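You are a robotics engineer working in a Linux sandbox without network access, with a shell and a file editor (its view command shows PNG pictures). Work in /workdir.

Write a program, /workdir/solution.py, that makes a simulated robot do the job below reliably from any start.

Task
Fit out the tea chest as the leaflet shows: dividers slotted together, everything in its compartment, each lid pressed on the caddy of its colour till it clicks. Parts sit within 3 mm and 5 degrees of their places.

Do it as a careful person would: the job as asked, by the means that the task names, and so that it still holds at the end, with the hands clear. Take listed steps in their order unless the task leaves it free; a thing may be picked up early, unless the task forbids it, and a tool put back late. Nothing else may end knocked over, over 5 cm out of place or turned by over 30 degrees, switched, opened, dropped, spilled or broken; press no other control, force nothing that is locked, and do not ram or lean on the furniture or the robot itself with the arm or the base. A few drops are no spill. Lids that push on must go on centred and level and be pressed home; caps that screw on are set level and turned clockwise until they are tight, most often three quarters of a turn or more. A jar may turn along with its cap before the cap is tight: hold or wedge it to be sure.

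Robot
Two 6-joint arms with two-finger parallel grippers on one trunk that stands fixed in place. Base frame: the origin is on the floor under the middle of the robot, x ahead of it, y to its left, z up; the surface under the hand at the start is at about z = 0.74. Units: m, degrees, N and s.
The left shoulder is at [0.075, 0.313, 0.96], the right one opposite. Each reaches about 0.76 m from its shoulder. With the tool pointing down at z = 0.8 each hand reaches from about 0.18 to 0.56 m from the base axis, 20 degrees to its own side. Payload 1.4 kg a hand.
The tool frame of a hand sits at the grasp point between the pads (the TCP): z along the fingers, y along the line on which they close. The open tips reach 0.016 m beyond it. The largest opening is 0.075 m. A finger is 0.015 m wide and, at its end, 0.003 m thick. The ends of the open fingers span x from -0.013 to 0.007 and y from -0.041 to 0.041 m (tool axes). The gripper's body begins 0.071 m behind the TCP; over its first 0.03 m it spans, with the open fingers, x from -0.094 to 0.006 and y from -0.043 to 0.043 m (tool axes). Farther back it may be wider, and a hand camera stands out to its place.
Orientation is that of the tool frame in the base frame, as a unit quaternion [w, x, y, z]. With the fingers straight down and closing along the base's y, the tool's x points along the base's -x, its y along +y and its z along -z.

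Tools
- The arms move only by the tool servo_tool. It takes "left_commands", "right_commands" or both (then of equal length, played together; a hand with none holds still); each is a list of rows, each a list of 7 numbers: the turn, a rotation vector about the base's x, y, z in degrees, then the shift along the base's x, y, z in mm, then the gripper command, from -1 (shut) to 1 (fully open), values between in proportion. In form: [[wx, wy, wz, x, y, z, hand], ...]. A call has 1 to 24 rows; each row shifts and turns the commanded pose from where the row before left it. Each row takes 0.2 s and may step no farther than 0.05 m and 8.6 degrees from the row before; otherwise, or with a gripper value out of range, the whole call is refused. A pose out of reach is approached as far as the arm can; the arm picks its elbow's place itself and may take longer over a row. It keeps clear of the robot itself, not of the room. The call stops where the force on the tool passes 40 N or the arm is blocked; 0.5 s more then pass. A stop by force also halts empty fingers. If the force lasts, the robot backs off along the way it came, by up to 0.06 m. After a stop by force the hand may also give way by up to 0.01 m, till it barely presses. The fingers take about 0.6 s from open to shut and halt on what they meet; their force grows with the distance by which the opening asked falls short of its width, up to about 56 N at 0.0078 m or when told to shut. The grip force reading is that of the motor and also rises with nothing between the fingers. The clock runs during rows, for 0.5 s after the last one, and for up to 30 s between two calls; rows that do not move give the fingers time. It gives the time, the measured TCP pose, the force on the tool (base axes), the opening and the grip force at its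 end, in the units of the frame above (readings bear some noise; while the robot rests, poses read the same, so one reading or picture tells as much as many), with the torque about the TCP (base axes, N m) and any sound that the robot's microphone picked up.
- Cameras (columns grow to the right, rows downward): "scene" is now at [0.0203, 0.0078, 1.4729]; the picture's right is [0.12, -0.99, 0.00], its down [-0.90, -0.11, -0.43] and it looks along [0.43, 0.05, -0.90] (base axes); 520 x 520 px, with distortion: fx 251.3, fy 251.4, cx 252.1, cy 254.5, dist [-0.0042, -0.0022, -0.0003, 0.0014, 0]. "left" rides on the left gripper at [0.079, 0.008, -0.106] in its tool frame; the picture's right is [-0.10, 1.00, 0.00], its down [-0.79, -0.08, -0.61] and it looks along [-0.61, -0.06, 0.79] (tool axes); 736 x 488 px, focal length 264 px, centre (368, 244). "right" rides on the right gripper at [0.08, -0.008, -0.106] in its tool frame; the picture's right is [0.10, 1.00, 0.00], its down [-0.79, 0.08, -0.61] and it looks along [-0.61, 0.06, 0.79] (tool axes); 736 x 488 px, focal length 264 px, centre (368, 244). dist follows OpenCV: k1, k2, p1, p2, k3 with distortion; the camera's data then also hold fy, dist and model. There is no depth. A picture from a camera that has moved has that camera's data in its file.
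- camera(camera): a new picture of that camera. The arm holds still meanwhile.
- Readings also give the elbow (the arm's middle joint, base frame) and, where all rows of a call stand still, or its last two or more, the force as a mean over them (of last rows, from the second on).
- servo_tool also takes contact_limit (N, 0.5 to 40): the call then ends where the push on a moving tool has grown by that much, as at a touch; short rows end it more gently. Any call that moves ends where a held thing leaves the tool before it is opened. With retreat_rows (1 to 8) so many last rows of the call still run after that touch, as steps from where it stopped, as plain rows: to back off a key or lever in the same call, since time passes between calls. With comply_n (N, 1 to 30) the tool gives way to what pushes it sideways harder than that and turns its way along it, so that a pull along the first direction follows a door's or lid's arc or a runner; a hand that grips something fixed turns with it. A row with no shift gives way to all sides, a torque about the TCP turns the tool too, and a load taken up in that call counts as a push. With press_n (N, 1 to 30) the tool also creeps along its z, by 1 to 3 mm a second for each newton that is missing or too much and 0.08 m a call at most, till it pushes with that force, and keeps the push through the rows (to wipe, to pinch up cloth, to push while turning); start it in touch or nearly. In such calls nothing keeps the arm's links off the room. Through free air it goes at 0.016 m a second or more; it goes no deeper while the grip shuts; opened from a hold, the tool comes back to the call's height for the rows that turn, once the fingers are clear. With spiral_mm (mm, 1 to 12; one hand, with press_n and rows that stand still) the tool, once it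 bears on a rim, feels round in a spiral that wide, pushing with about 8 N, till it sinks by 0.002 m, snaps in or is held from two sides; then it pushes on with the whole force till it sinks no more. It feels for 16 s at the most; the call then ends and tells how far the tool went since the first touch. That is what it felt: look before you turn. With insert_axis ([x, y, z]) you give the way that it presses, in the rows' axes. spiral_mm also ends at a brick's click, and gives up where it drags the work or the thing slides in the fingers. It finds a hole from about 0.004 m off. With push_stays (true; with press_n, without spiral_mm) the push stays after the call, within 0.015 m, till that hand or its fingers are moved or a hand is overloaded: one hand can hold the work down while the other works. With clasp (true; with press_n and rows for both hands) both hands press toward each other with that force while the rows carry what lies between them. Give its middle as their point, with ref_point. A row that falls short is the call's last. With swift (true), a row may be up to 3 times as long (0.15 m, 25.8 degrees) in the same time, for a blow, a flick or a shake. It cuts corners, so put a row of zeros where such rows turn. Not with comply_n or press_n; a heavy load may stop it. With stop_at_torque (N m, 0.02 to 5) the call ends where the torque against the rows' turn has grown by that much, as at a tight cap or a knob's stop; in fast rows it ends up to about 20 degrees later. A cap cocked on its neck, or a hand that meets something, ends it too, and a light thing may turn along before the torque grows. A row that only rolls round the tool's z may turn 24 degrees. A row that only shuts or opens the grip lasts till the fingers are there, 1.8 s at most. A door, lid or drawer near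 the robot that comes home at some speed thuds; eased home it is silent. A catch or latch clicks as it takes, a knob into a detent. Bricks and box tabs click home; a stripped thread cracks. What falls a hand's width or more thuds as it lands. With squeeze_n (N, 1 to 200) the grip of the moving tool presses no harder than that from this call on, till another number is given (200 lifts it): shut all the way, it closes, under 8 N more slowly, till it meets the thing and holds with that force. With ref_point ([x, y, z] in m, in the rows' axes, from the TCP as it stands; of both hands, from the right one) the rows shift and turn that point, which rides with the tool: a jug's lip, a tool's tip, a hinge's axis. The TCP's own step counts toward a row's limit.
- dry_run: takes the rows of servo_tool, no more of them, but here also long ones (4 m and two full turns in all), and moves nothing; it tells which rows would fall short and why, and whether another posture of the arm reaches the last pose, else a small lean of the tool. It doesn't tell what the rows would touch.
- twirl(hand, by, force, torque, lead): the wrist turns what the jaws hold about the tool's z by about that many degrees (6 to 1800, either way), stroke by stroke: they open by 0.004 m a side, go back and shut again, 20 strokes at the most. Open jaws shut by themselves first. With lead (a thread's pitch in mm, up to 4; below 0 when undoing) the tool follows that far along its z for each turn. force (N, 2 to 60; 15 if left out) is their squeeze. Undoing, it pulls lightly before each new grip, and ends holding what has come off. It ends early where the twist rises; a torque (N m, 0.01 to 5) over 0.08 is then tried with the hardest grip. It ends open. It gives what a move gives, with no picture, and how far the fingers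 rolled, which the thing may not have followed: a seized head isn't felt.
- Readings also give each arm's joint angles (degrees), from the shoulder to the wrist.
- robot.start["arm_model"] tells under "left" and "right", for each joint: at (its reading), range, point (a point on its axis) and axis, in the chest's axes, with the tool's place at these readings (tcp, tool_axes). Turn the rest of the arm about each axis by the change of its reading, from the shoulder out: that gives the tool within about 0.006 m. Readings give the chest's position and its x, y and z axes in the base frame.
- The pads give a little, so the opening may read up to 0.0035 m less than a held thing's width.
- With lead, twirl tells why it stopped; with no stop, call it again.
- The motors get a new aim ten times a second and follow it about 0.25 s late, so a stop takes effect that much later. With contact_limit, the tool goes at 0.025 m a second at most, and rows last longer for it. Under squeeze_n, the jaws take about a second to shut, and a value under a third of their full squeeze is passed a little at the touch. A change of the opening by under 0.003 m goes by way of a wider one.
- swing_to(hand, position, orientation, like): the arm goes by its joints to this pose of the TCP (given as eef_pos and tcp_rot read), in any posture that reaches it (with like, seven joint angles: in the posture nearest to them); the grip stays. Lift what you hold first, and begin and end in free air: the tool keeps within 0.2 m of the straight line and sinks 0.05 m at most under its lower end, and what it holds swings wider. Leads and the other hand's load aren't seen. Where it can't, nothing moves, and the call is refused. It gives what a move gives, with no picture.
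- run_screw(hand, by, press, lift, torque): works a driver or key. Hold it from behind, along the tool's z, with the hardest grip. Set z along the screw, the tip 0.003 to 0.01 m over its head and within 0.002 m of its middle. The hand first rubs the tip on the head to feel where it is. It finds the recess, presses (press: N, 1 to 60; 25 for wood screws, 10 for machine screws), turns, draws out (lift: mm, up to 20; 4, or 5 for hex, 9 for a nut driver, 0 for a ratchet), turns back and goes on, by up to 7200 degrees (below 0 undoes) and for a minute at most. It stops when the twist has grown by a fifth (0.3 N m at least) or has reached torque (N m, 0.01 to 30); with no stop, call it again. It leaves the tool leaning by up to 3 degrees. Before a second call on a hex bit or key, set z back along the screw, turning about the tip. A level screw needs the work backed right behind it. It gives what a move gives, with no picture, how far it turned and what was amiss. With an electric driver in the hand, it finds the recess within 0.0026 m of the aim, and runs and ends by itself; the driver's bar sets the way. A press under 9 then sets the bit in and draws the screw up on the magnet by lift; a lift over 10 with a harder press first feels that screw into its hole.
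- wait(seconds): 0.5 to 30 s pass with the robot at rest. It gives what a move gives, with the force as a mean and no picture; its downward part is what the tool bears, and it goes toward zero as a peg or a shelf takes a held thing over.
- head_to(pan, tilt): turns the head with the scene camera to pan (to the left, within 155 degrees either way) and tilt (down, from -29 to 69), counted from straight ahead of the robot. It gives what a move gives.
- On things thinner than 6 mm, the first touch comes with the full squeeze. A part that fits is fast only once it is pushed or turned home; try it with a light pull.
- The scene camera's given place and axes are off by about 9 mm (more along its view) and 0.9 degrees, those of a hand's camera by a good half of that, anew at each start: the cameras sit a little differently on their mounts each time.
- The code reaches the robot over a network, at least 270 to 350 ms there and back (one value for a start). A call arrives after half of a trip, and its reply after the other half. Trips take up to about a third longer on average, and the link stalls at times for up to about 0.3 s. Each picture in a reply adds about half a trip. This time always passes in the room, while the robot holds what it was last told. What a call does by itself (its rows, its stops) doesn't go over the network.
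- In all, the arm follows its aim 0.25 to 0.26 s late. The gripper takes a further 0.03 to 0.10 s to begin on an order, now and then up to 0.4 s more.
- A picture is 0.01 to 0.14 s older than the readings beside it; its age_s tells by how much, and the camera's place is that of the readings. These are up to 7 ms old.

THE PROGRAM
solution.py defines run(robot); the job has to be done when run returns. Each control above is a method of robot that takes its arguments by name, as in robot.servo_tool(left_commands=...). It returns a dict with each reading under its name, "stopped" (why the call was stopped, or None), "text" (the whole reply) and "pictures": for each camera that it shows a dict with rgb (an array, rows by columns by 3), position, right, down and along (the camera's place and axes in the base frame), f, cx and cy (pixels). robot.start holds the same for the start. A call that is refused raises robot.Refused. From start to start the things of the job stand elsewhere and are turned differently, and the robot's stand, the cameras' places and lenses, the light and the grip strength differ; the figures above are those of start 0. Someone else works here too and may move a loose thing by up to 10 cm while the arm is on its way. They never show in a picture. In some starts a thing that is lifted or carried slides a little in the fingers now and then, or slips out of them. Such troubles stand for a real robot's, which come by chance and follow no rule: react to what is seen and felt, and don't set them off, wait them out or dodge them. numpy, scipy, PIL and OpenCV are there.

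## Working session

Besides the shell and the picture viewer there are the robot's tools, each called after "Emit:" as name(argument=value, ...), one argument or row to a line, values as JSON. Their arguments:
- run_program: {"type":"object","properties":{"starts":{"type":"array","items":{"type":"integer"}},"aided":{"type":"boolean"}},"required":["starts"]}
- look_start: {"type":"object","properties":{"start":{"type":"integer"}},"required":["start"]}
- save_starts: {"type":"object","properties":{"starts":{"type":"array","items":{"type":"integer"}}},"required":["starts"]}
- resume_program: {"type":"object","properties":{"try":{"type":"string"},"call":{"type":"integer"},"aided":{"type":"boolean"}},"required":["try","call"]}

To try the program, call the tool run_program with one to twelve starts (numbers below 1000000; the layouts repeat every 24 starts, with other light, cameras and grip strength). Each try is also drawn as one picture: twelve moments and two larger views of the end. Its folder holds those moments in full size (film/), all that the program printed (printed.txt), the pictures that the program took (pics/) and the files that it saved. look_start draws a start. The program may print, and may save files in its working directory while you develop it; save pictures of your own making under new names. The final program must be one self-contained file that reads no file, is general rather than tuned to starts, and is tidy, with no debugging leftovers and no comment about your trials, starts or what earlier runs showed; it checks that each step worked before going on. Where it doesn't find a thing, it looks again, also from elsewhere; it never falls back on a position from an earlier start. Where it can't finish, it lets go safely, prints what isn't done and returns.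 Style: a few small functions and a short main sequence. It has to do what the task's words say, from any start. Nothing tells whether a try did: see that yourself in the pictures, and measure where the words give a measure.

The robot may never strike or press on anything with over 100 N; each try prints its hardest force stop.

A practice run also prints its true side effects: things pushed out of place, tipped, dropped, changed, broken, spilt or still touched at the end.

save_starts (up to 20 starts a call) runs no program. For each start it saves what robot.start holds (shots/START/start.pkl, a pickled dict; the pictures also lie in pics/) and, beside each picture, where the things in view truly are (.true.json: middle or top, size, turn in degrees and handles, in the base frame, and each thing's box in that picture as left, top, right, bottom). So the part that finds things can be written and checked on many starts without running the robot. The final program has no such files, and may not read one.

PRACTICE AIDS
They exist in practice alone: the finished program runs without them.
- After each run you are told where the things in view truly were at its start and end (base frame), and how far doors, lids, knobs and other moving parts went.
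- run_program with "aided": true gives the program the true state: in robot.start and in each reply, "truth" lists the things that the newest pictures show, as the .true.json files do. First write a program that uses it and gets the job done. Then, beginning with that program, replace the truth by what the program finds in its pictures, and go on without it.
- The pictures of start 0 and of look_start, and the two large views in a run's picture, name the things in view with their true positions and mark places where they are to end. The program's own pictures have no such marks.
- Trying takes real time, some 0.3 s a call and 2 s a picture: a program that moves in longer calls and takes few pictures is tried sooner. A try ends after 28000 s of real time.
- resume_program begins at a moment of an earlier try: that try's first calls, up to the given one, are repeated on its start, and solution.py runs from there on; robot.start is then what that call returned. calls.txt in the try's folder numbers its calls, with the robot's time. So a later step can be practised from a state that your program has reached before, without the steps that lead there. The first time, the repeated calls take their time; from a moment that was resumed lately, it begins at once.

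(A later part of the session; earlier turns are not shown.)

View /workdir/v/a.png

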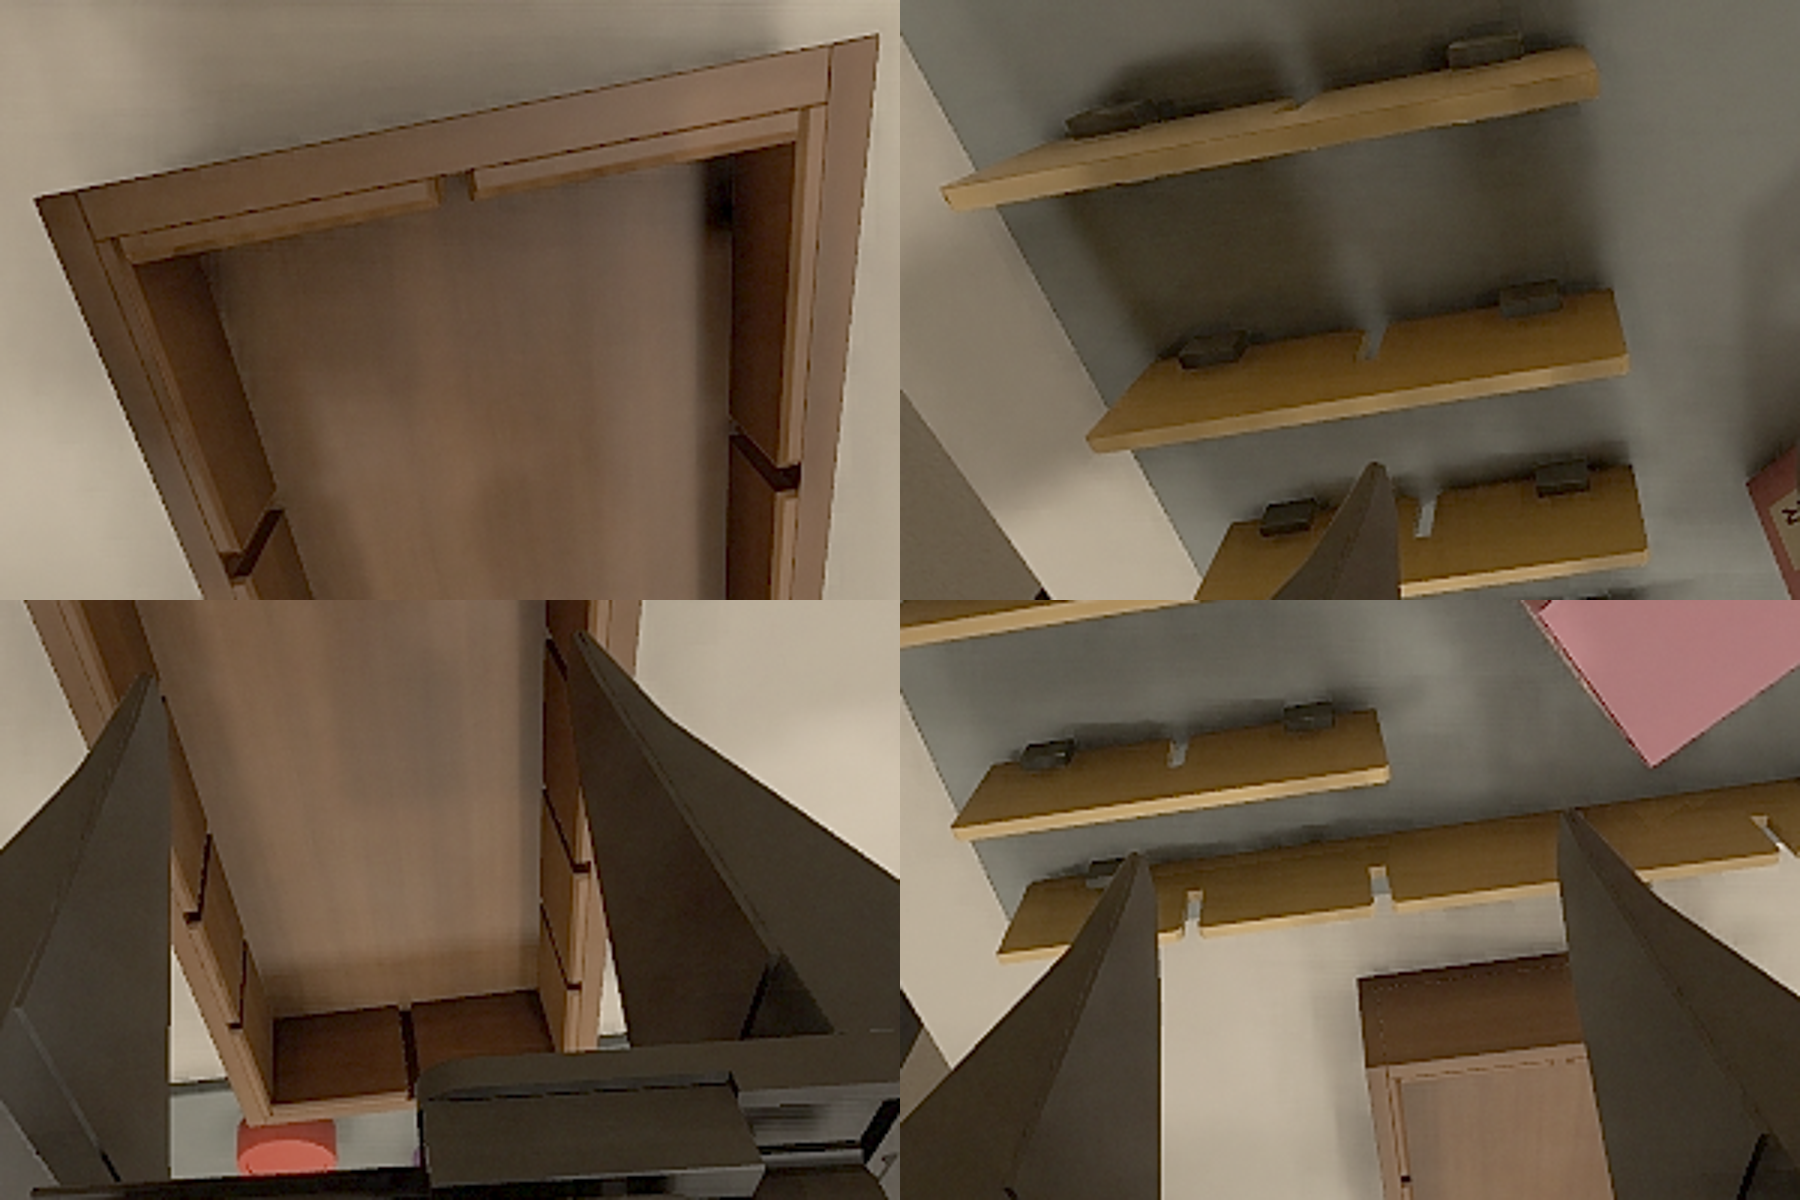

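```bash
cd /workdir; cat > kin0.py <<'E'
import numpy as np,pickle
from scipy.spatial.transform import Rotation as Rot
np.set_printoptions(precision=4,suppress=True,linewidth=160)
def zero_model(m):
    P=np.array(m['point']);A=np.array(m['axis']);at=np.array(m['at']);tcp=np.array(m['tcp']);Rt=np.array(m['tool_axes']).T
    P=P.copy();A=A.copy()
    for j in range(7):
        if j==2: continue
        R=Rot.from_rotvec(A[j]/np.linalg.norm(A[j])*np.radians(-at[j])).as_matrix()
        for k in range(j+1,7):
            P[k]=P[j]+R@(P[k]-P[j]);A[k]=R@A[k]
        tcp=P[j]+R@(tcp-P[j]);Rt=R@Rt
    return P,A,tcp,Rt
for s in (0,1,5):
  st=pickle.load(open(f'shots/{s}/start.pkl','rb'))
  for h in('left','right'):
    P,A,tcp,Rt=zero_model(st['arm_model'][h]); print(s,h); 
    if s==0: print(np.c_[P,A]); print(Rt)
    print(tcp)
for s in range(24):
  st=pickle.load(open(f'shots/{s}/start.pkl','rb'))
  p=st['pictures']
  print(s,st['left_eef_pos'],st['right_eef_pos'],st['head pan, tilt'],st['chest position'],p['scene']['position'],p['scene']['f'],p['left']['f'],p['right']['f'],'dist' in p['left'],p['scene'].get('dist'))
E
python3 kin0.py
```

```text
0 left
[[ 0.06    0.3    -0.0409  0.      0.     -1.    ]
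 [ 0.08    0.2999  0.     -0.0001  1.      0.    ]
 [ 0.08    0.2999  0.      0.      0.      0.    ]
 [ 0.08    0.3     0.264  -0.0001  1.     -0.    ]
 [ 0.0199  0.3     0.5089 -0.0001  1.     -0.    ]
 [-0.0196  0.2999  0.583  -1.     -0.0001 -0.    ]
 [ 0.0199  0.2647  0.583  -0.0001  1.      0.    ]]
[[ 1.      0.0001  0.0001]
 [ 0.      0.     -1.    ]
 [-0.0001  1.     -0.    ]]
[0.0639 0.1337 0.583 ]
0 right
[[ 0.06   -0.3    -0.0409  0.      0.      1.    ]
 [ 0.08   -0.3     0.      0.      1.      0.    ]
 [ 0.08   -0.3     0.      0.      0.      0.    ]
 [ 0.08   -0.3     0.264   0.      1.      0.    ]
 [ 0.02   -0.3     0.5091  0.      1.      0.    ]
 [-0.0195 -0.3     0.5831  1.     -0.     -0.    ]
 [ 0.0201 -0.2647  0.5831  0.      1.     -0.0001]]
[[ 1.     -0.      0.    ]
 [-0.     -0.0001  1.    ]
 [-0.0001 -1.     -0.0001]]
[ 0.0641 -0.1337  0.5831]
1 left
[0.0639 0.1337 0.583 ]
1 right
[ 0.0639 -0.1337  0.583 ]
5 left
[0.064  0.1336 0.5829]
5 right
[ 0.0639 -0.1337  0.583 ]
0 [0.234, 0.4943, 0.9664] [0.2816, -0.4299, 0.9938] [6.7, 64.6] [-0.0, 0.0002, 0.9601] [0.0203 0.0078 1.4729] 251.3 263.5 263.5 False [-0.0042 -0.0022 -0.0003  0.0014  0.    ]
1 [0.3032, 0.1435, 0.9673] [0.3127, -0.1204, 0.9671] [-1.9, 60.6] [0.0, 0.0001, 0.96] [ 0.0262 -0.0025  1.4778] 249.3 263.5 263.5 False [-0.0042 -0.0022 -0.0003  0.0014  0.    ]
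2 [0.3214, 0.1001, 0.9667] [0.3252, -0.2237, 0.9669] [-8.9, 58.4] [-0.0001, -0.0002, 0.9598] [ 0.0283 -0.0117  1.4806] 266.5 263.5 263.5 False [-0.0042 -0.0022 -0.0003  0.0014  0.    ]
3 [0.288, 0.1694, 1.0222] [0.2761, -0.444, 0.9647] [5.4, 57.1] [0.0, 0.0001, 0.96] [0.0305 0.0072 1.4823] 258.1 263.5 263.5 False [-0.0042 -0.0022 -0.0003  0.0014  0.    ]
4 [0.293, 0.1614, 1.0059] [0.2743, -0.4454, 1.0159] [0.8, 66.3] [0.0002, -0.0, 0.9599] [0.0182 0.0009 1.4709] 209.6 263.5 263.5 False [-0.0042 -0.0022 -0.0003  0.0014  0.    ]
5 [0.1938, 0.5255, 0.9678] [0.2724, 0.0055, 0.9673] [10.9, 57.6] [-0.0, 0.0001, 0.96] [0.0288 0.0144 1.4816] 269.4 263.5 263.5 False [-0.0042 -0.0022 -0.0003  0.0014  0.    ]
6 [0.3467, 0.1888, 0.9672] [0.3189, -0.0968, 0.967] [-5.7, 58.9] [-0.0, -0.0001, 0.9598] [ 0.0281 -0.0075  1.4799] 242.5 263.5 263.5 False [-0.0042 -0.0022 -0.0003  0.0014  0.    ]
7 [0.3022, 0.1465, 0.9669] [0.3029, -0.1421, 0.9673] [-7.5, 60.2] [0.0002, 0.0, 0.9599] [ 0.0262 -0.0096  1.4783] 240.9 263.5 263.5 False [-0.0042 -0.0022 -0.0003  0.0014  0.    ]
8 [0.3099, 0.1237, 1.0003] [0.2434, -0.4882, 0.9658] [-6.5, 64.2] [-0.0, -0.0, 0.9599] [ 0.0209 -0.0077  1.4733] 264.0 263.5 263.5 False [-0.0042 -0.0022 -0.0003  0.0014  0.    ]
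9 [0.2458, 0.4805, 1.0248] [0.2761, -0.4454, 0.9647] [3.5, 55.7] [-0.0001, 0.0001, 0.9599] [0.0324 0.0048 1.4842] 242.8 263.5 263.5 False [-0.0042 -0.0022 -0.0003  0.0014  0.    ]
10 [0.2186, 0.503, 0.9662] [0.2656, -0.0654, 0.9666] [2.3, 57.6] [-0.0001, -0.0001, 0.96] [0.03   0.003  1.4815] 250.5 263.5 263.5 False [-0.0042 -0.0022 -0.0003  0.0014  0.    ]
11 [0.3482, 0.1891, 0.967] [0.2835, -0.4251, 0.9642] [0.0, 63.8] [-0.0001, 0.0001, 0.9601] [0.0218 0.     1.4738] 271.1 263.5 263.5 False [-0.0042 -0.0022 -0.0003  0.0014  0.    ]
12 [0.2922, 0.1579, 1.0156] [0.2613, -0.4626, 0.9654] [-4.3, 58.8] [0.0001, -0.0002, 0.9601] [ 0.0284 -0.0056  1.4801] 236.3 263.5 263.5 False [-0.0042 -0.0022 -0.0003  0.0014  0.    ]
13 [0.2827, 0.1751, 1.0002] [0.2667, -0.063, 0.9669] [-1.9, 55.1] [-0.0, -0.0, 0.96] [ 0.0332 -0.0026  1.485 ] 243.1 263.5 263.5 False [-0.0042 -0.0022 -0.0003  0.0014  0.    ]
14 [0.3103, 0.2426, 0.9671] [0.2973, -0.4068, 0.9645] [-1.3, 64.3] [0.0, 0.0001, 0.96] [ 0.0211 -0.0015  1.4732] 255.9 263.5 263.5 False [-0.0042 -0.0022 -0.0003  0.0014  0.    ]
15 [0.3048, 0.1402, 0.9675] [0.252, -0.4765, 1.0088] [-4.4, 60.8] [-0.0001, -0.0, 0.96] [ 0.0258 -0.0055  1.4775] 219.1 263.5 263.5 False [-0.0042 -0.0022 -0.0003  0.0014  0.    ]
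16 [0.2807, 0.2804, 0.9868] [0.2978, -0.3949, 0.9642] [4.6, 62.4] [-0.0, 0.0, 0.9601] [0.0236 0.0056 1.4755] 264.1 263.5 263.5 False [-0.0042 -0.0022 -0.0003  0.0014  0.    ]
17 [0.3033, 0.1402, 0.9671] [0.2555, -0.0948, 1.0138] [-4.4, 56.9] [-0.0, -0.0001, 0.9598] [ 0.0309 -0.0058  1.4826] 219.2 263.5 263.5 False [-0.0042 -0.0022 -0.0003  0.0014  0.    ]
18 [0.3423, 0.1959, 0.967] [0.2742, -0.4453, 0.9646] [-6.1, 58.5] [0.0001, 0.0, 0.9601] [ 0.0286 -0.008   1.4805] 219.5 263.5 263.5 False [-0.0042 -0.0022 -0.0003  0.0014  0.    ]
19 [0.2674, 0.0641, 0.9667] [0.3027, -0.1419, 0.9671] [-9.2, 54.5] [-0.0001, 0.0002, 0.9601] [ 0.033  -0.0128  1.4858] 214.2 263.5 263.5 False [-0.0042 -0.0022 -0.0003  0.0014  0.    ]
20 [0.3155, 0.2371, 1.0117] [0.2862, -0.4299, 0.9883] [1.3, 57.3] [-0.0, -0.0002, 0.9599] [0.0306 0.0017 1.482 ] 219.9 263.5 263.5 False [-0.0042 -0.0022 -0.0003  0.0014  0.    ]
21 [0.3587, 0.2769, 0.966] [0.2886, -0.4192, 0.9647] [1.1, 66.0] [-0.0, 0.0001, 0.9599] [0.0186 0.0011 1.4712] 216.3 263.5 263.5 False [-0.0042 -0.0022 -0.0003  0.0014  0.    ]
22 [0.1946, 0.521, 0.9659] [0.3021, -0.3867, 0.991] [9.0, 68.8] [-0.0002, -0.0, 0.96] [0.0139 0.0094 1.4682] 217.4 263.5 263.5 False [-0.0042 -0.0022 -0.0003  0.0014  0.    ]
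23 [0.2552, 0.4618, 0.9666] [0.2662, -0.4624, 0.9657] [-4.3, 53.9] [0.0001, 0.0001, 0.96] [ 0.0345 -0.0061  1.4866] 217.4 263.5 263.5 False [-0.0042 -0.0022 -0.0003  0.0014  0.    ]
```

```bash
cd /workdir; cat > kin.py <<'E'
import numpy as np
from scipy.spatial.transform import Rotation as Rot
np.set_printoptions(precision=4,suppress=True,linewidth=170)
def rx(a):
    c,s=np.cos(np.radians(a)),np.sin(np.radians(a)); return np.array([[1,0,0],[0,c,-s],[0,s,c]])
def ry(a):
    c,s=np.cos(np.radians(a)),np.sin(np.radians(a)); return np.array([[c,0,s],[0,1,0],[-s,0,c]])
def rz(a):
    c,s=np.cos(np.radians(a)),np.sin(np.radians(a)); return np.array([[c,-s,0],[s,c,0],[0,0,1]])
def quat(q): return Rot.from_quat([q[1],q[2],q[3],q[0]]).as_matrix()
def rvec(R): return Rot.from_matrix(R).as_rotvec(degrees=True)
def rmat(w): return Rot.from_rotvec(w,degrees=True).as_matrix()
DOWN=np.diag([-1.,1,-1])
def aim(psi,tau): return rz(psi)@ry(-tau)@DOWN
LO=np.array([-148,-88,2,-88,2,-118.]);HI=np.array([173,118,175,88,178,118.])
L1,L2,BEND=0.264,np.hypot(.06,.245),np.degrees(np.arctan2(.06,.245))
WR=np.array([0.044,0,0.1663])
def fk(s,q):
    R=rz(-s*q[0]); p=np.array([.06,.3*s,.96])+R@[.02,0,0]
    R=R@ry(q[1]); p=p+R@[0,0,.264]
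    R=R@ry(q[2]); p=p+R@[-.06,0,.245]
    R=R@ry(q[3]); p=p+R@[0,0,.074]
    R=R@rx(-s*q[4])@ry(q[5])@rx(90*s)
    return p+R@WR,R
def ik(s,p,R):
    w=p-R@WR-[.06,.3*s,.96]
    yaw=np.degrees(np.arctan2(w[1],w[0]))
    M=rz(-yaw)@R@rx(-90*s)
    q5=np.degrees(np.arccos(np.clip(M[1,1],-1,1)))
    th=np.degrees(np.arctan2(-s*M[0,1],-s*M[2,1]))%360
    q6=np.degrees(np.arctan2(-s*M[1,0],s*M[1,2]))
    a=np.hypot(w[0],w[1])-.02-.074*np.sin(np.radians(th)); b=w[2]-.074*np.cos(np.radians(th))
    d=np.hypot(a,b); slack=L1+L2-d
    e=np.degrees(np.arccos(np.clip((d*d-L1*L1-L2*L2)/(2*L1*L2),-1,1)))
    q2=np.degrees(np.arctan2(a,b)-np.arctan2(L2*np.sin(np.radians(e)),L1+L2*np.cos(np.radians(e))))
    q=np.array([-s*yaw,q2,e+BEND,th-q2-e-BEND,q5,q6])
    return q,slack,min((q-LO).min(),(HI-q).min())
def q6(r,h):
    q=r[h+'_joint angles']; return np.array(q[:2]+q[3:])
if __name__=='__main__':
    import pickle
    for n in (0,1,5):
        st=pickle.load(open(f'shots/{n}/start.pkl','rb'))
        for h,s in(('left',1),('right',-1)):
            q=q6(st,h); p,R=fk(s,q); print(q,(p-st[h+'_eef_pos'])*1000,rvec(R@quat(st[h+'_tcp_rot']).T),ik(s,p,R))
    for z in (0.75,0.79,0.85):
      print('z',z)
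      for psi in (0,30,45,60,90,115,135,150,180):
        out=[]
        for tau in (-60,-45,-30,-15,0,10,20,30,45,60,68):
            best=0
            for r in np.arange(0.3,0.8,0.004):
                q,sl,m=ik(1,np.array([.06+r,.3,z]),aim(psi,tau))
                if sl>0.003 and m>2: best=r
            out.append('%3d'%(best*1000))
        print('%3d:'%psi,*out)
E
python3 kin.py
```

```text
[-41.1   4.3 103.4  72.2  91.1 -41. ] [-0.1625 -0.1155 -0.2443] [-0.0215 -0.0405 -0.0138] (array([-41.1,   4.3, 103.4,  72.2,  91.1, -41. ]), np.float64(0.14996188629040552), np.float64(15.799999999999983))
[-25.6   5.3  96.   78.8  90.8 -25.6] [ 0.3168 -0.0786 -0.0473] [ 0.0088 -0.0232 -0.1138] (array([-25.6,   5.3,  96. ,  78.8,  90.8, -25.6]), np.float64(0.1272596935859172), np.float64(9.200000000000017))
[28.7 11.3 94.9 73.  90.1 28.5] [-0.1453 -0.1732 -0.0058] [-0.0661  0.0521  0.0293] (array([28.7, 11.3, 94.9, 73. , 90.1, 28.5]), np.float64(0.12402103924811964), np.float64(15.0))
[31.4 16.1 89.  74.5 90.3 31.3] [-0.0115  0.4021 -0.0236] [ 0.0666 -0.0393 -0.0153] (array([31.4, 16.1, 89. , 74.5, 90.3, 31.3]), np.float64(0.10727319595000578), np.float64(13.499999999999986))
[-51.2   2.6 104.8  71.8  90.9 -51.3] [ 0.0387 -0.0746 -0.1832] [-0.0732 -0.0282  0.0207] (array([-51.2,   2.6, 104.8,  71.8,  90.9, -51.3]), np.float64(0.15443131167210605), np.float64(16.200000000000045))
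[49.8 28.3 71.9 79.3 89.6 49.7] [ 0.2569 -0.067   0.5111] [ 0.0671 -0.0176 -0.0129] (array([49.8, 28.3, 71.9, 79.3, 89.6, 49.7]), np.float64(0.06499453154566659), np.float64(8.700000000000003))
z 0.75
  0:   0   0 352 428 488 528 572 612 668 716 732
 30:   0   0 372 436 492 528 564 600 652 692 708
 45:   0 324 396 452 500 528 560 588 628 664 676
 60:   0 368 428 472 508 528 552 568 596 620 632
 90: 448 484 508 520 528 532 528 524 512   0   0
115: 592 588 580 568 548 532   0   0   0   0   0
135: 308 320   0   0   0   0   0   0   0   0   0
150:   0   0   0   0   0   0   0   0   0   0   0
180:   0   0   0   0   0   0   0   0   0   0   0
z 0.79
  0:   0   0 340 416 484 524 568 608 668 716 736
 30:   0   0 360 432 488 524 560 600 652 692 712
 45:   0 312 384 448 496 524 556 584 628 664 680
 60:   0 356 420 468 504 524 548 564 592 620 632
 90: 448 488 508 520 524 524 524 520 508   0   0
115: 596 592 580 564 544 528   0   0   0   0   0
135: 308 320   0   0   0   0   0   0   0   0   0
150:   0   0   0   0   0   0   0   0   0   0   0
180:   0   0   0   0   0   0   0   0   0   0   0
z 0.85
  0:   0   0 304 392 472 512 556 600 660 716 736
 30:   0   0 324 408 476 512 548 588 644 692 712
 45:   0   0 352 424 484 512 544 572 620 660 680
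 60:   0 320 392 448 492 512 532 556 584 612 632
 90: 428 476 500 508 512 512 512 508 488   0   0
115: 600 588 572 556 532 508   0   0   0   0   0
135: 308 320   0   0   0   0   0   0   0   0   0
150:   0   0   0   0   0   0   0   0   0   0   0
180:   0   0   0   0   0   0   0   0   0   0   0
```

```bash
cd /workdir; df -h . | tail -1; cat > lib0.py <<'E'
import time,pickle
class Bot:
    def __init__(s,robot):
        s.robot=robot; s.r=robot.start; s.log=[]; s.t0=time.time()
        s.cmd={h:(np.array(s.r[h+'_eef_pos']),quat(s.r[h+'_tcp_rot'])) for h in('left','right')}
        s.g={'left':1.,'right':1.}
    def side(s,h): return 1 if h=='left' else -1
    def pose(s,h): return np.array(s.r[h+'_eef_pos']),quat(s.r[h+'_tcp_rot'])
    def rows(s,h,poses,g=None,verbose=True,**kw):
        if g is not None: s.g[h]=g
        p0,R0=s.cmd[h]; rows=[]
        for p,R in poses:
            rows.append([*map(float,rvec(R@R0.T)),*map(float,(p-p0)*1000),float(s.g[h])]); p0,R0=p,R
        for i in range(0,len(rows),24):
            s.r=s.robot.servo_tool(**{h+'_commands':rows[i:i+24]},**kw)
            if s.r['stopped']: break
        s.cmd[h]=(p0,R0); p,R=s.pose(h)
        s.log.append(('move',h,p0,R0,{k:v for k,v in s.r.items() if k not in('pictures',)}))
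        if verbose: print(h,'t%.1f'%s.r['clock'],'p',np.round(p*1000,1),'err',np.round((p-p0)*1000,1),np.round(rvec(R@R0.T),1),'F',s.r[h+'_force'],'w',s.r[h+'_grip_width'],s.r[h+'_grasp_force'],s.r['stopped'],s.r.get('sound',''))
        if s.r['stopped']: s.cmd[h]=(p,R)
        return s.r
    def line(s,h,p,R=None,step=25,extra=0,**kw):
        p0,R0=s.cmd[h]; R=R0 if R is None else R; p=np.array(p,float); w=rvec(R@R0.T)
        n=int(max(np.linalg.norm(p-p0)*1000/step,np.linalg.norm(w)/7))+1
        return s.rows(h,[(p0+(p-p0)*k/n,rmat(w*k/n)@R0) for k in range(1,n+1)]+[(p,R)]*extra,**kw)
    def jmove(s,h,p,R,**kw):
        sd=s.side(h); qa=ik(sd,*s.cmd[h])[0]; qb,sl,m=ik(sd,np.array(p),R); assert sl>0 and m>0,(p,qb,sl)
        n=1
        while True:
            P=[fk(sd,qa+(qb-qa)*k/n) for k in range(n+1)]
            if all(np.linalg.norm(a[0]-b[0])<.035 and np.linalg.norm(rvec(a[1]@b[1].T))<8 for a,b in zip(P,P[1:])): break
            n+=1
        return s.rows(h,P[1:],**kw)
    def pic(s,c,tag=''):
        r=s.robot.camera(camera=c); p=r['pictures'][c]
        s.log.append(('pic',c,tag,{k:v for k,v in p.items() if k!='rgb'},{k:v for k,v in s.r.items() if k not in('pictures',)},r.get('truth'),dict(s.cmd)))
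        return r
    def save(s):
        pickle.dump(s.log,open('log.pkl','wb')); print('real',time.time()-s.t0,'began',s.t0%10000)
E
cat > exp.py <<'E'
def run(robot):
    b=Bot(robot); rng=np.random.default_rng(1)
    ld=[t for t in robot.start['truth'] if t['name']=='long divider'][0]['centre']
    c=np.array([ld[0]+.022,ld[1]-.246,.78])
    def park(h):
        s=b.side(h); b.jmove(h,*fk(s,np.array([-15,-25,120,75,90,-15.])),verbose=False)
    try:
        park('left');park('right'); b.pic('scene','parked')
        for h in('left','right'):
            s=b.side(h); n=0
            while n<14:
                cam=c+[rng.uniform(-.22,.02),s*rng.uniform(-.05,.3),rng.uniform(.17,.3)]
                R=aim(rng.uniform(-100,100),rng.uniform(-25,35))@rx(rng.uniform(-15,15))
                p=cam-R@[.079,0,-.106]
                q,sl,m=ik(s,p,R); v=R.T@(c-cam); v/=np.linalg.norm(v)
                if sl<.005 or m<4 or p[2]<.87 or v@[-.3,0,.95]<.9 or p[0]>.6 or s*p[1]<-.05: continue
                b.jmove(h,p,R); b.pic(h,'chest'); n+=1
            b.jmove(h,[.45,s*.35,.95],aim(0,10)); b.pic(h,'survey')
            park(h)
        b.pic('scene','parked')
    finally: b.save()
E
cat > mk.sh <<'E'
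( sed '/^if __name__/,$d' kin.py; cat lib0.py exp.py ) > solution.py
E
sh mk.sh
```

```text
/dev/vda        252G  1.5G   80G   2% /
```

Emit:
run_program(
  starts=[0,2,5,20],
  aided=true,
)

```text
start 0: the program ran to its end; ended at 96 s after 66 calls; force stops 0; side effects: none; picture: runs/005_start0/film.png
truly, at the start (base frame, m): long divider middle [0.488, 0.246, 0.767], turned 0.0 degrees; short divider middle [0.408, 0.288, 0.767], turned 0.0 degrees; short divider middle [0.408, 0.338, 0.767], turned 0.0 degrees; short divider middle [0.408, 0.388, 0.767], turned 0.0 degrees; short divider middle [0.408, 0.438, 0.767], turned 0.0 degrees; green tea caddy middle [0.598, -0.463, 0.77], turned -98.0 degrees; yellow tea caddy middle [0.489, -0.365, 0.778], turned -10.0 degrees; red tea caddy middle [0.619, -0.389, 0.778], turned -2.0 degrees; blue tea caddy middle [0.776, -0.388, 0.77], turned -66.0 degrees; purple tea caddy middle [0.528, -0.239, 0.778], turned -90.0 degrees; honey jar middle [0.736, 0.432, 0.769], turned -40.0 degrees; creamer jar middle [0.404, 0.542, 0.769], turned -80.0 degrees; pink sugar carton middle [0.528, 0.323, 0.777], turned -145.0 degrees; creamer jar middle [0.704, 0.258, 0.769], turned -47.0 degrees; honey jar middle [0.585, 0.536, 0.769], turned 177.0 degrees; green caddy lid middle [0.352, -0.421, 0.753], turned -90.0 degrees
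truly, at the end (base frame, m): long divider middle [0.488, 0.246, 0.767], turned 0.0 degrees; short divider middle [0.408, 0.288, 0.767], turned 0.0 degrees; short divider middle [0.408, 0.338, 0.767], turned 0.0 degrees; short divider middle [0.408, 0.388, 0.767], turned 0.0 degrees; short divider middle [0.408, 0.438, 0.767], turned 0.0 degrees; green tea caddy middle [0.598, -0.463, 0.77], turned -98.0 degrees; yellow tea caddy middle [0.489, -0.365, 0.778], turned -10.0 degrees; red tea caddy middle [0.619, -0.389, 0.778], turned -2.0 degrees; blue tea caddy middle [0.776, -0.388, 0.77], turned -66.0 degrees; purple tea caddy middle [0.528, -0.239, 0.778], turned -90.0 degrees; honey jar middle [0.736, 0.432, 0.769], turned -40.0 degrees; creamer jar middle [0.404, 0.542, 0.769], turned -80.0 degrees; pink sugar carton middle [0.528, 0.323, 0.777], turned -145.0 degrees; creamer jar middle [0.704, 0.258, 0.769], turned -47.0 degrees; honey jar middle [0.585, 0.536, 0.769], turned 177.0 degrees; green caddy lid middle [0.352, -0.421, 0.753], turned -90.0 degrees
.2] w 0.0753 0.0 None 
left t30.6 p [492.7 137.6 987.2] err [-2.2 -0.3  1.1] [-0.1 -0.4 -0.1] F [8.1, -3.5, 4.0] w 0.0753 0.0 None 
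left t33.9 p [416.   71.1 941.2] err [2.  2.8 1.4] [-0.2 -0.3  0.6] F [-2.4, 0.4, -0.6] w 0.0753 0.2 None 
left t36.1 p [420.3 148.4 916.4] err [-1.1 -2.3  0.1] [0.3 0.2 0.2] F [6.1, -1.8, 0.9] w 0.0753 0.1 None 
left t37.9 p [432.5  56.7 919.2] err [-3.5  0.1 -2.3] [-0.4  0.1  0.1] F [-5.0, 2.2, -1.1] w 0.0753 0.0 None 
left t40.4 p [482.3  68.9 913.1] err [-1.  -1.1 -2.5] [ 0.1  0.5 -0. ] F [9.7, -3.9, 0.6] w 0.0753 0.0 None 
left t42.3 p [458.1 158.  938.3] err [-0.2 -0.8 -3.2] [0.1 0.3 0.2] F [8.5, -1.0, 1.5] w 0.0753 0.1 None 
left t45.4 p [450.2 349.3 950.5] err [ 0.2 -0.7  0.5] [-0.3 -0.4 -0.3] F [-8.5, 0.4, -3.2] w 0.0753 0.0 None 
right t51.8 p [ 474.5 -132.   913.5] err [-0.1 -3.2  0.5] [-0.3 -0.2 -0. ] F [-9.1, -3.6, -2.2] w 0.075 0.2 None 
right t55.0 p [ 415.6 -164.1  972.7] err [ 0.8 -0.1 -1.6] [-0.   0.2 -0.2] F [5.7, 1.6, 1.6] w 0.075 0.0 None 
right t57.3 p [ 534.3 -182.5  956.5] err [ 3.6 -1.1 -0.7] [-0.1 -0.6  0.1] F [-11.6, -0.8, -4.9] w 0.075 0.0 None 
right t60.0 p [419.9 -11.2 929.3] err [ 1.5 -1.9 -0.6] [-0.4  0.4 -0.1] F [8.0, 4.3, 1.7] w 0.075 0.0 None 
right t63.8 p [420.3 -50.6 924.8] err [ 0.9 -0.8  0.9] [ 0.1 -0.1 -0.1] F [-2.9, -3.9, -1.7] w 0.075 0.1 None 
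right t66.4 p [411.1  28.7 959.8] err [-0.5  0.9  1.6] [ 0.   0.2 -0.3] F [-8.6, -12.5, -5.8] w 0.075 0.0 None 
right t69.3 p [ 526.6 -196.7  945.2] err [ 0.8 -1.1  2.3] [-0.  -0.1 -0.3] F [-15.7, -1.0, -6.2] w 0.075 0.0 None 
right t71.6 p [ 431.1 -100.5  897.5] err [-0.4 -2.8 -3.6] [-0.2  0.5 -0.2] F [5.4, 2.6, 2.2] w 0.075 0.0 None 
right t74.1 p [425.7 -19.1 908.4] err [-0.4 -0.7 -2.2] [-0.1  0.5  0.1] F [5.0, 4.4, 0.7] w 0.075 0.1 None 
right t78.3 p [473.5 -24.9 914.3] err [ 0.9 -2.2  2.7] [ 0.2 -0.4 -0.4] F [-9.8, -8.2, -3.8] w 0.075 0.0 None 
right t81.0 p [ 483.1 -164.   959.1] err [ 2.5 -0.2 -2. ] [-0.1 -0.   0.2] F [12.0, 2.3, 3.8] w 0.075 0.0 None 
right t83.3 p [ 389.3 -129.4  952.4] err [ 1.1 -0.5 -2. ] [-0.2  0.4  0. ] F [7.8, 4.1, 2.5] w 0.075 0.0 None 
right t85.5 p [454.  -16.1 929.2] err [ 2.6 -3.4  1.9] [ 0.1 -0.1 -0.6] F [-9.8, -6.3, -3.2] w 0.075 0.1 None 
right t89.2 p [416.  -14.4 938.8] err [ 0.8 -0.9  0.4] [ 0.2 -0.1  0.1] F [-0.1, -0.6, -0.6] w 0.075 0.1 None 
right t92.5 p [ 449.9 -351.1  947.7] err [-0.1 -1.1 -2.3] [-0.2  0.5 -0.4] F [7.1, 0.5, 2.9] w 0.075 0.1 None 
real 160.28233218193054 began 730.4968552589417

start 2: the program ran to its end; ended at 107 s after 66 calls; force stops 0; side effects: none; picture: runs/005_start2/film.png
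truly, at the start (base frame, m): long divider middle [0.488, 0.096, 0.767], turned 0.0 degrees; short divider middle [0.408, 0.138, 0.767], turned 0.0 degrees; short divider middle [0.408, 0.188, 0.767], turned 0.0 degrees; short divider middle [0.408, 0.238, 0.767], turned 0.0 degrees; short divider middle [0.408, 0.288, 0.767], turned 0.0 degrees; green tea caddy middle [0.813, -0.375, 0.77], turned 15.0 degrees; yellow tea caddy middle [0.34, -0.569, 0.776], turned 164.0 degrees; red tea caddy middle [0.596, -0.628, 0.77], turned 170.0 degrees; blue tea caddy middle [0.6, -0.347, 0.778], turned -90.0 degrees; purple tea caddy middle [0.675, -0.549, 0.77], turned -159.0 degrees; honey jar middle [0.507, 0.347, 0.769], turned -115.0 degrees; creamer jar middle [0.613, 0.313, 0.777], turned -157.0 degrees; pink sugar carton middle [0.531, 0.198, 0.777], turned 65.0 degrees; creamer jar middle [0.415, 0.415, 0.769], turned 89.0 degrees; honey jar middle [0.707, 0.327, 0.769], turned -56.0 degrees; green caddy lid middle [0.315, -0.37, 0.753], turned 169.0 degrees
truly, at the end (base frame, m): long divider middle [0.488, 0.096, 0.767], turned 0.0 degrees; short divider middle [0.408, 0.138, 0.767], turned 0.0 degrees; short divider middle [0.408, 0.188, 0.767], turned 0.0 degrees; short divider middle [0.408, 0.238, 0.767], turned 0.0 degrees; short divider middle [0.408, 0.288, 0.767], turned 0.0 degrees; green tea caddy middle [0.813, -0.375, 0.77], turned 15.0 degrees; yellow tea caddy middle [0.34, -0.569, 0.776], turned 164.0 degrees; red tea caddy middle [0.596, -0.628, 0.77], turned 170.0 degrees; blue tea caddy middle [0.6, -0.347, 0.778], turned -90.0 degrees; purple tea caddy middle [0.675, -0.549, 0.77], turned -159.0 degrees; honey jar middle [0.507, 0.347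, 0.769], turned -115.0 degrees; creamer jar middle [0.613, 0.313, 0.777], turned -157.0 degrees; pink sugar carton middle [0.531, 0.198, 0.777], turned 65.0 degrees; creamer jar middle [0.415, 0.415, 0.769], turned 89.0 degrees; honey jar middle [0.707, 0.327, 0.769], turned -56.0 degrees; green caddy lid middle [0.315, -0.37, 0.753], turned 169.0 degrees
9 0.2 None 
left t31.1 p [366.9 -18.9 998. ] err [-1.7 -0.2  2.3] [-0.1 -0.5  0.3] F [-1.7, 1.7, -2.1] w 0.0749 0.1 None 
left t33.1 p [378.6   7.8 957. ] err [ 1.6  1.2 -0.2] [0.2 0.5 0.3] F [4.6, -4.7, 2.6] w 0.0749 0.1 None 
left t35.2 p [ 440.3   74.8 1006.1] err [1.  4.  0.2] [ 0.  -0.1 -0.1] F [-8.6, 4.8, -5.2] w 0.0749 0.0 None 
left t37.4 p [388.5  32.2 928.8] err [0.2 2.5 4.5] [-0.5  0.1 -0. ] F [-2.2, 2.5, -0.8] w 0.0749 0.1 None 
left t42.1 p [458.4  16.2 912.7] err [-0.7  2.1  2.9] [-0.1 -0.3 -0.3] F [-11.0, 4.9, -0.6] w 0.0749 0.1 None 
left t44.2 p [467.1 -13.4 950.7] err [0.2 1.8 1.9] [-0.5 -0.3  0.2] F [-12.7, 6.1, -4.1] w 0.0749 0.1 None 
left t47.8 p [448.2 349.  948.3] err [-1.8 -1.  -1.7] [-0.5  0.2  0.1] F [11.4, 0.3, 2.5] w 0.0749 0.0 None 
right t53.8 p [ 431.8 -198.2  976.8] err [ 1.9 -3.3  1.1] [-0.4  0.2 -0.2] F [-7.8, -3.1, -2.9] w 0.075 0.1 None 
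right t55.8 p [ 466.  -138.   952.8] err [-0.4 -1.4  2.7] [ 0.4 -0.2  0.3] F [-10.5, -5.1, -4.7] w 0.075 0.1 None 
right t58.3 p [ 397.5 -231.9  886.2] err [-0.7  2.3  0.8] [0.2 0.5 0.5] F [-4.5, -1.3, -1.3] w 0.075 0.1 None 
right t61.1 p [ 390.6 -309.4  936.7] err [-1.   0.2 -2.8] [-0.3  0.4  0.1] F [5.5, -0.6, 0.4] w 0.075 0.0 None 
right t63.6 p [ 424.  -161.6  908.5] err [-1.   0.5  0.8] [ 0.3 -0.2  0.4] F [2.5, 0.5, 2.0] w 0.075 0.1 None 
right t66.2 p [ 426.3 -193.   957.6] err [ 0.9  2.5 -3.7] [0.2 0.3 0.7] F [0.9, 0.5, -1.8] w 0.075 0.0 None 
right t69.6 p [ 420.4 -187.   901.1] err [-0.3  0.7  0.4] [-0.2 -0.4  0.3] F [-7.6, -0.9, -1.3] w 0.075 0.0 None 
right t75.3 p [ 503.  -105.6  938.8] err [-0.  -1.6  1.5] [-0.2 -0.1 -0.2] F [-6.7, -3.6, -2.4] w 0.075 0.1 None 
right t78.8 p [ 438.6 -105.3  952.5] err [-0.1 -0.2 -3.6] [0.1 0.9 0.4] F [1.3, 0.5, -0.2] w 0.075 0.0 None 
right t82.8 p [ 450.4 -207.9  918.1] err [-0.2 -0.9 -2.4] [-0.2  0.5  0.1] F [-1.8, 0.8, -0.4] w 0.075 0.1 None 
right t88.3 p [ 350.1 -236.4  935.3] err [-0.7 -0.9 -0.4] [-0.5  0.4 -0. ] F [3.1, -0.5, 0.8] w 0.075 0.0 None 
right t90.7 p [ 452.6 -330.   937.8] err [-0.4 -0.8 -1.4] [ 0.2 -0.2 -0. ] F [-6.9, 1.1, -1.9] w 0.075 0.1 None 
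right t96.0 p [ 351.1 -189.6  973.3] err [1.8 2.  0.1] [0.4 0.1 0.1] F [0.5, -0.4, -0.7] w 0.075 0.0 None 
right t100.7 p [ 471.  -137.8  936. ] err [-2.2 -1.1 -0.3] [-0.1  0.3 -0.3] F [4.2, 1.9, 1.1] w 0.075 0.2 None 
right t103.8 p [ 450.5 -351.5  948.2] err [ 0.5 -1.5 -1.8] [-0.4 -0.2  0.3] F [3.9, -0.2, 1.4] w 0.075 0.1 None 
real 170.09433579444885 began 730.4860754013062

start 5: the program ran to its end; ended at 103 s after 66 calls; force stops 0; side effects: none; picture: runs/005_start5/film.png
truly, at the start (base frame, m): long divider middle [0.488, 0.346, 0.767], turned 0.0 degrees; short divider middle [0.408, 0.388, 0.767], turned 0.0 degrees; short divider middle [0.408, 0.438, 0.767], turned 0.0 degrees; short divider middle [0.408, 0.488, 0.767], turned 0.0 degrees; short divider middle [0.408, 0.538, 0.767], turned 0.0 degrees; green tea caddy middle [0.597, -0.282, 0.778], turned 75.0 degrees; yellow tea caddy middle [0.617, -0.388, 0.77], turned -6.0 degrees; red tea caddy middle [0.724, -0.317, 0.77], turned -52.0 degrees; blue tea caddy middle [0.787, -0.172, 0.77], turned -126.0 degrees; purple tea caddy middle [0.368, 0.172, 0.77], turned 99.0 degrees; honey jar middle [0.51, 0.491, 0.777], turned -24.0 degrees; creamer jar middle [0.625, 0.489, 0.777], turned -67.0 degrees; pink sugar carton middle [0.641, 0.623, 0.769], turned 132.0 degrees; creamer jar middle [0.489, 0.627, 0.769], turned -9.0 degrees; honey jar middle [0.562, 0.629, 0.761], turned -1.0 degrees; green caddy lid middle [0.476, -0.301, 0.756], turned -33.0 degrees
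truly, at the end (base frame, m): long divider middle [0.488, 0.346, 0.767], turned 0.0 degrees; short divider middle [0.408, 0.388, 0.767], turned 0.0 degrees; short divider middle [0.408, 0.438, 0.767], turned 0.0 degrees; short divider middle [0.408, 0.488, 0.767], turned 0.0 degrees; short divider middle [0.408, 0.538, 0.767], turned 0.0 degrees; green tea caddy middle [0.597, -0.282, 0.778], turned 75.0 degrees; yellow tea caddy middle [0.617, -0.388, 0.77], turned -6.0 degrees; red tea caddy middle [0.724, -0.317, 0.77], turned -52.0 degrees; blue tea caddy middle [0.787, -0.172, 0.77], turned -126.0 degrees; purple tea caddy middle [0.368, 0.172, 0.77], turned 99.0 degrees; honey jar middle [0.51, 0.491, 0.777], turned -24.0 degrees; creamer jar middle [0.625, 0.489, 0.777], turned -67.0 degrees; pink sugar carton middle [0.641, 0.623, 0.769], turned 132.0 degrees; creamer jar middle [0.489, 0.627, 0.769], turned -9.0 degrees; honey jar middle [0.562, 0.629, 0.761], turned -1.0 degrees; green caddy lid middle [0.476, -0.301, 0.756], turned -33.0 degrees
2  0.2] F [-17.7, 3.2, -4.6] w 0.0748 0.0 None 
left t37.8 p [449.9  92.3 991. ] err [ 0.4 -1.  -1.1] [-0.1  0.6  0.2] F [6.5, -4.0, 3.0] w 0.0748 0.1 None 
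left t40.6 p [467.3 277.4 873.2] err [-2.3  1.  -1.2] [-0.1  0.6  0.2] F [9.1, -0.1, 0.1] w 0.0748 0.1 None 
left t43.3 p [462.7  99.6 966.3] err [-0.7 -0.8  2. ] [-0.5 -0.1 -0.1] F [-11.3, 6.0, -5.4] w 0.0748 0.1 None 
left t45.4 p [415.6 174.7 926.3] err [-2.7 -2.3 -4.1] [-0.1  0.4 -0.5] F [7.3, -2.1, 2.7] w 0.0748 0.0 None 
left t48.7 p [483.4 104.2 927.4] err [-0.5 -0.3  0.6] [ 0.1 -0.3 -0.1] F [-14.2, 4.5, -4.2] w 0.0748 0.0 None 
left t52.0 p [432.9 222.8 926.2] err [-0.2 -1.7 -3.1] [-0.1  0.4 -0.2] F [11.3, -1.7, 2.2] w 0.0748 0.0 None 
left t54.1 p [447.9 348.7 948. ] err [-2.1 -1.3 -2. ] [-0.4 -0.6  0.1] F [4.1, -0.6, 0.3] w 0.0748 0.1 None 
right t61.0 p [415.1 -28.  904.4] err [-0.9 -1.8 -0.4] [-0.2 -0.2 -0.2] F [-6.8, -5.8, -1.3] w 0.075 0.1 None 
right t64.1 p [420.6 -12.2 910.5] err [ 0.6 -0.4  2.3] [ 0.5 -0.2  0.1] F [4.1, 2.9, 0.7] w 0.075 0.0 None 
right t67.4 p [410.9 -77.1 954.1] err [-0.4  2.  -1.8] [-0.3 -0.1  0.1] F [-4.1, -3.6, -1.8] w 0.075 0.1 None 
right t70.3 p [546.5 -67.3 940.6] err [-1.7  1.4  3.8] [-0.1 -0.2  0.4] F [-8.4, -3.1, -2.6] w 0.075 0.0 None 
right t73.0 p [371.8  42.  968. ] err [-2.1  0.7 -0.8] [0.1 0.4 0.5] F [1.3, -0.4, -0.8] w 0.075 0.0 None 
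right t75.5 p [401.8  27.7 938. ] err [0.1 0.1 2.9] [ 0.  -0.7 -0.3] F [4.0, 2.7, 2.9] w 0.075 0.1 None 
right t78.7 p [472.7 -28.  913.7] err [-1.9  0.8  0.7] [0.  0.  0.5] F [-6.2, -4.2, -1.5] w 0.075 0.1 None 
right t81.8 p [415.1 -63.3 972.3] err [ 0.3  0.7 -2. ] [-0.2  0.1 -0.4] F [9.4, 4.9, 2.2] w 0.075 0.1 None 
right t84.3 p [529.9 -80.5 956.3] err [-0.8  0.9 -0.9] [-0.2  0.1  0.3] F [10.3, 3.4, 2.1] w 0.075 0.3 None 
right t86.4 p [525.1 -92.8 945.9] err [-0.7  2.8  3. ] [ 0.2 -0.5  0.3] F [-12.2, -4.5, -3.3] w 0.075 0.2 None 
right t88.6 p [430.9  -0.2 899.2] err [-0.6 -2.5 -1.9] [-0.1  0.5  0.3] F [7.1, 5.1, 0.3] w 0.075 0.0 None 
right t91.3 p [480.9 -63.6 958.4] err [ 0.3  0.2 -2.7] [-0.5  0.3  0.2] F [6.0, 3.8, 1.5] w 0.075 0.0 None 
right t93.6 p [388.1 -30.6 952.9] err [-0.1 -1.7 -1.5] [-0.   0.4  0.2] F [5.8, 5.3, 2.1] w 0.075 0.0 None 
right t96.1 p [470.2   1.7 874.3] err [-0.2  0.2  2. ] [ 0.4 -0.   0.4] F [-7.0, -4.2, -0.7] w 0.075 0.1 None 
right t99.8 p [ 450.3 -349.5  948.1] err [ 0.3  0.5 -1.9] [-0.4  0.2 -0.3] F [9.7, -0.2, 2.3] w 0.075 0.0 None 
real 169.75659370422363 began 730.598474740982

start 20: the program ran to its end; ended at 99 s after 66 calls; force stops 0; side effects: none; picture: runs/005_start20/film.png
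truly, at the start (base frame, m): long divider middle [0.538, 0.196, 0.767], turned 0.0 degrees; short divider middle [0.458, 0.238, 0.767], turned 0.0 degrees; short divider middle [0.458, 0.288, 0.767], turned 0.0 degrees; short divider middle [0.458, 0.338, 0.767], turned 0.0 degrees; short divider middle [0.458, 0.388, 0.767], turned 0.0 degrees; green tea caddy middle [0.366, -0.355, 0.775], turned 164.0 degrees; yellow tea caddy middle [0.432, -0.453, 0.778], turned -78.0 degrees; red tea caddy middle [0.681, -0.431, 0.778], turned -150.0 degrees; blue tea caddy middle [0.76, -0.324, 0.77], turned -70.0 degrees; purple tea caddy middle [0.578, -0.289, 0.778], turned -90.0 degrees; honey jar middle [0.581, 0.274, 0.777], turned 89.0 degrees; creamer jar middle [0.772, 0.296, 0.769], turned -65.0 degrees; pink sugar carton middle [0.454, 0.483, 0.769], turned 4.0 degrees; creamer jar middle [0.63, 0.499, 0.769], turned -64.0 degrees; honey jar middle [0.732, 0.438, 0.769], turned -4.0 degrees; green caddy lid middle [0.567, -0.394, 0.756], turned -98.0 degrees
truly, at the end (base frame, m): long divider middle [0.538, 0.196, 0.767], turned 0.0 degrees; short divider middle [0.458, 0.238, 0.767], turned 0.0 degrees; short divider middle [0.458, 0.288, 0.767], turned 0.0 degrees; short divider middle [0.458, 0.338, 0.767], turned 0.0 degrees; short divider middle [0.458, 0.388, 0.767], turned 0.0 degrees; green tea caddy middle [0.366, -0.355, 0.775], turned 164.0 degrees; yellow tea caddy middle [0.432, -0.453, 0.778], turned -78.0 degrees; red tea caddy middle [0.681, -0.431, 0.778], turned -150.0 degrees; blue tea caddy middle [0.76, -0.324, 0.77], turned -70.0 degrees; purple tea caddy middle [0.578, -0.289, 0.778], turned -90.0 degrees; honey jar middle [0.581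, 0.274, 0.777], turned 89.0 degrees; creamer jar middle [0.772, 0.296, 0.769], turned -65.0 degrees; pink sugar carton middle [0.454, 0.483, 0.769], turned 4.0 degrees; creamer jar middle [0.63, 0.499, 0.769], turned -64.0 degrees; honey jar middle [0.732, 0.438, 0.769], turned -4.0 degrees; green caddy lid middle [0.567, -0.394, 0.756], turned -98.0 degrees
.1 None 
left t28.2 p [465.9  93.7 938.1] err [0.6 0.5 1.8] [-0.5 -0.3  0.3] F [-4.6, 2.6, -2.2] w 0.0751 0.0 None 
left t31.0 p [485.6 -29.8 923.9] err [2.  3.4 1.9] [ 0.3 -0.2 -0. ] F [-10.2, 5.5, -3.3] w 0.0751 0.1 None 
left t33.7 p [468.7 -17.8 969.9] err [ 2.6  1.4 -2.6] [0.4 0.4 0.3] F [10.2, -5.9, 2.9] w 0.0751 0.0 None 
left t37.1 p [470.6  63.9 962. ] err [-1.2  1.1 -3.1] [ 0.4  0.5 -0.3] F [5.0, -5.0, 1.6] w 0.0751 0.1 None 
left t39.2 p [478.1 -31.1 912.9] err [ 2.  -0.8  2.3] [-0.5 -0.3 -0.2] F [-9.9, 12.8, -3.2] w 0.0751 0.0 None 
left t42.2 p [419.7  27.1 986. ] err [-0.5  0.4 -2.2] [0.3 0.4 0.2] F [-5.2, 2.7, -3.2] w 0.0751 0.0 None 
left t46.1 p [449.7 350.  950.8] err [-0.3  0.   0.8] [ 0.2 -0.2 -0.2] F [-10.7, -0.2, -3.5] w 0.0751 0.1 None 
right t52.0 p [ 435.  -183.3  953.5] err [-3.2 -4.4 -0.9] [-0.2  0.5 -0.2] F [-7.0, -3.0, -2.6] w 0.0751 0.1 None 
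right t54.2 p [503.3 -68.5 931.3] err [ 1.9 -5.8  4. ] [-0.3  0.2 -0.5] F [-13.4, -4.1, -3.9] w 0.0751 0.1 None 
right t57.9 p [466.1 -64.5 936.7] err [ 0.9 -1.  -1.7] [ 0.2  0.3 -0.1] F [11.4, 6.2, 3.3] w 0.0751 0.1 None 
right t61.0 p [ 552.1 -102.   924.3] err [-1.1 -0.2  1.4] [ 0.2 -0.   0.3] F [0.9, 0.8, 1.0] w 0.0751 0.1 None 
right t64.6 p [ 475.   -36.5 1012.5] err [-0.2  0.5 -3.2] [-0.1  0.5 -0. ] F [12.4, 7.9, 5.1] w 0.0751 0.0 None 
right t67.0 p [519.6 -76.6 873.5] err [-2.7  0.   3. ] [-0.3 -0.2  0. ] F [-2.7, -0.8, 0.5] w 0.0751 0.1 None 
right t69.5 p [ 519.5 -148.9  870.1] err [-0.9 -0.4 -2.2] [-0.3  0.3  0.2] F [8.0, 3.9, 0.1] w 0.0751 0.0 None 
right t73.6 p [ 488.4 -168.1  945.4] err [ 0.2  1.2 -2.7] [-0.3 -0.2 -0.3] F [5.1, 0.5, 0.3] w 0.0751 0.0 None 
right t76.0 p [ 457.9 -209.8 1006. ] err [ 0.8 -1.  -2.5] [-0.5 -0.3  0.3] F [-7.3, 0.7, -3.6] w 0.0751 0.0 None 
right t79.0 p [508.2  -8.4 885.4] err [-1.3 -2.5  2. ] [0.1 0.4 0.3] F [0.6, 0.5, 0.5] w 0.0751 0.0 None 
right t82.9 p [ 515.5 -146.4  932.8] err [-0.8  1.2 -4.7] [-0.3 -0.   0.4] F [-7.8, 0.1, -3.3] w 0.0751 0.2 None 
right t87.8 p [ 453.6 -217.1 1024.4] err [ 0.1 -0.5 -0.1] [-0.3  0.1 -0.2] F [9.9, 1.2, 5.2] w 0.0751 0.0 None 
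right t89.8 p [ 450.3 -135.5  996.7] err [-0.5  2.3  0.9] [-0.1 -0.   0.3] F [0.4, -0.8, 1.1] w 0.0751 0.1 None 
right t92.8 p [ 505.1 -172.4  941. ] err [-0.8  0.1  5.1] [ 0.1 -0.3  0.7] F [0.8, 0.8, 1.5] w 0.0751 0.0 None 
right t95.4 p [ 448.  -348.7  944.6] err [-2.   1.3 -5.4] [-0.3  0.7 -0.1] F [7.4, -0.7, 2.1] w 0.0751 0.1 None 
real 161.59695029258728 began 730.4808201789856
```

```bash
cd /workdir; ls runs; tail -qn1 runs/00[5-8]*/printed.txt
```

```text
002_start1
004_start0
005_start0
005_start2
005_start20
005_start5
real 160.28233218193054 began 730.4968552589417
real 170.09433579444885 began 730.4860754013062
real 161.59695029258728 began 730.4808201789856
real 169.75659370422363 began 730.598474740982
```

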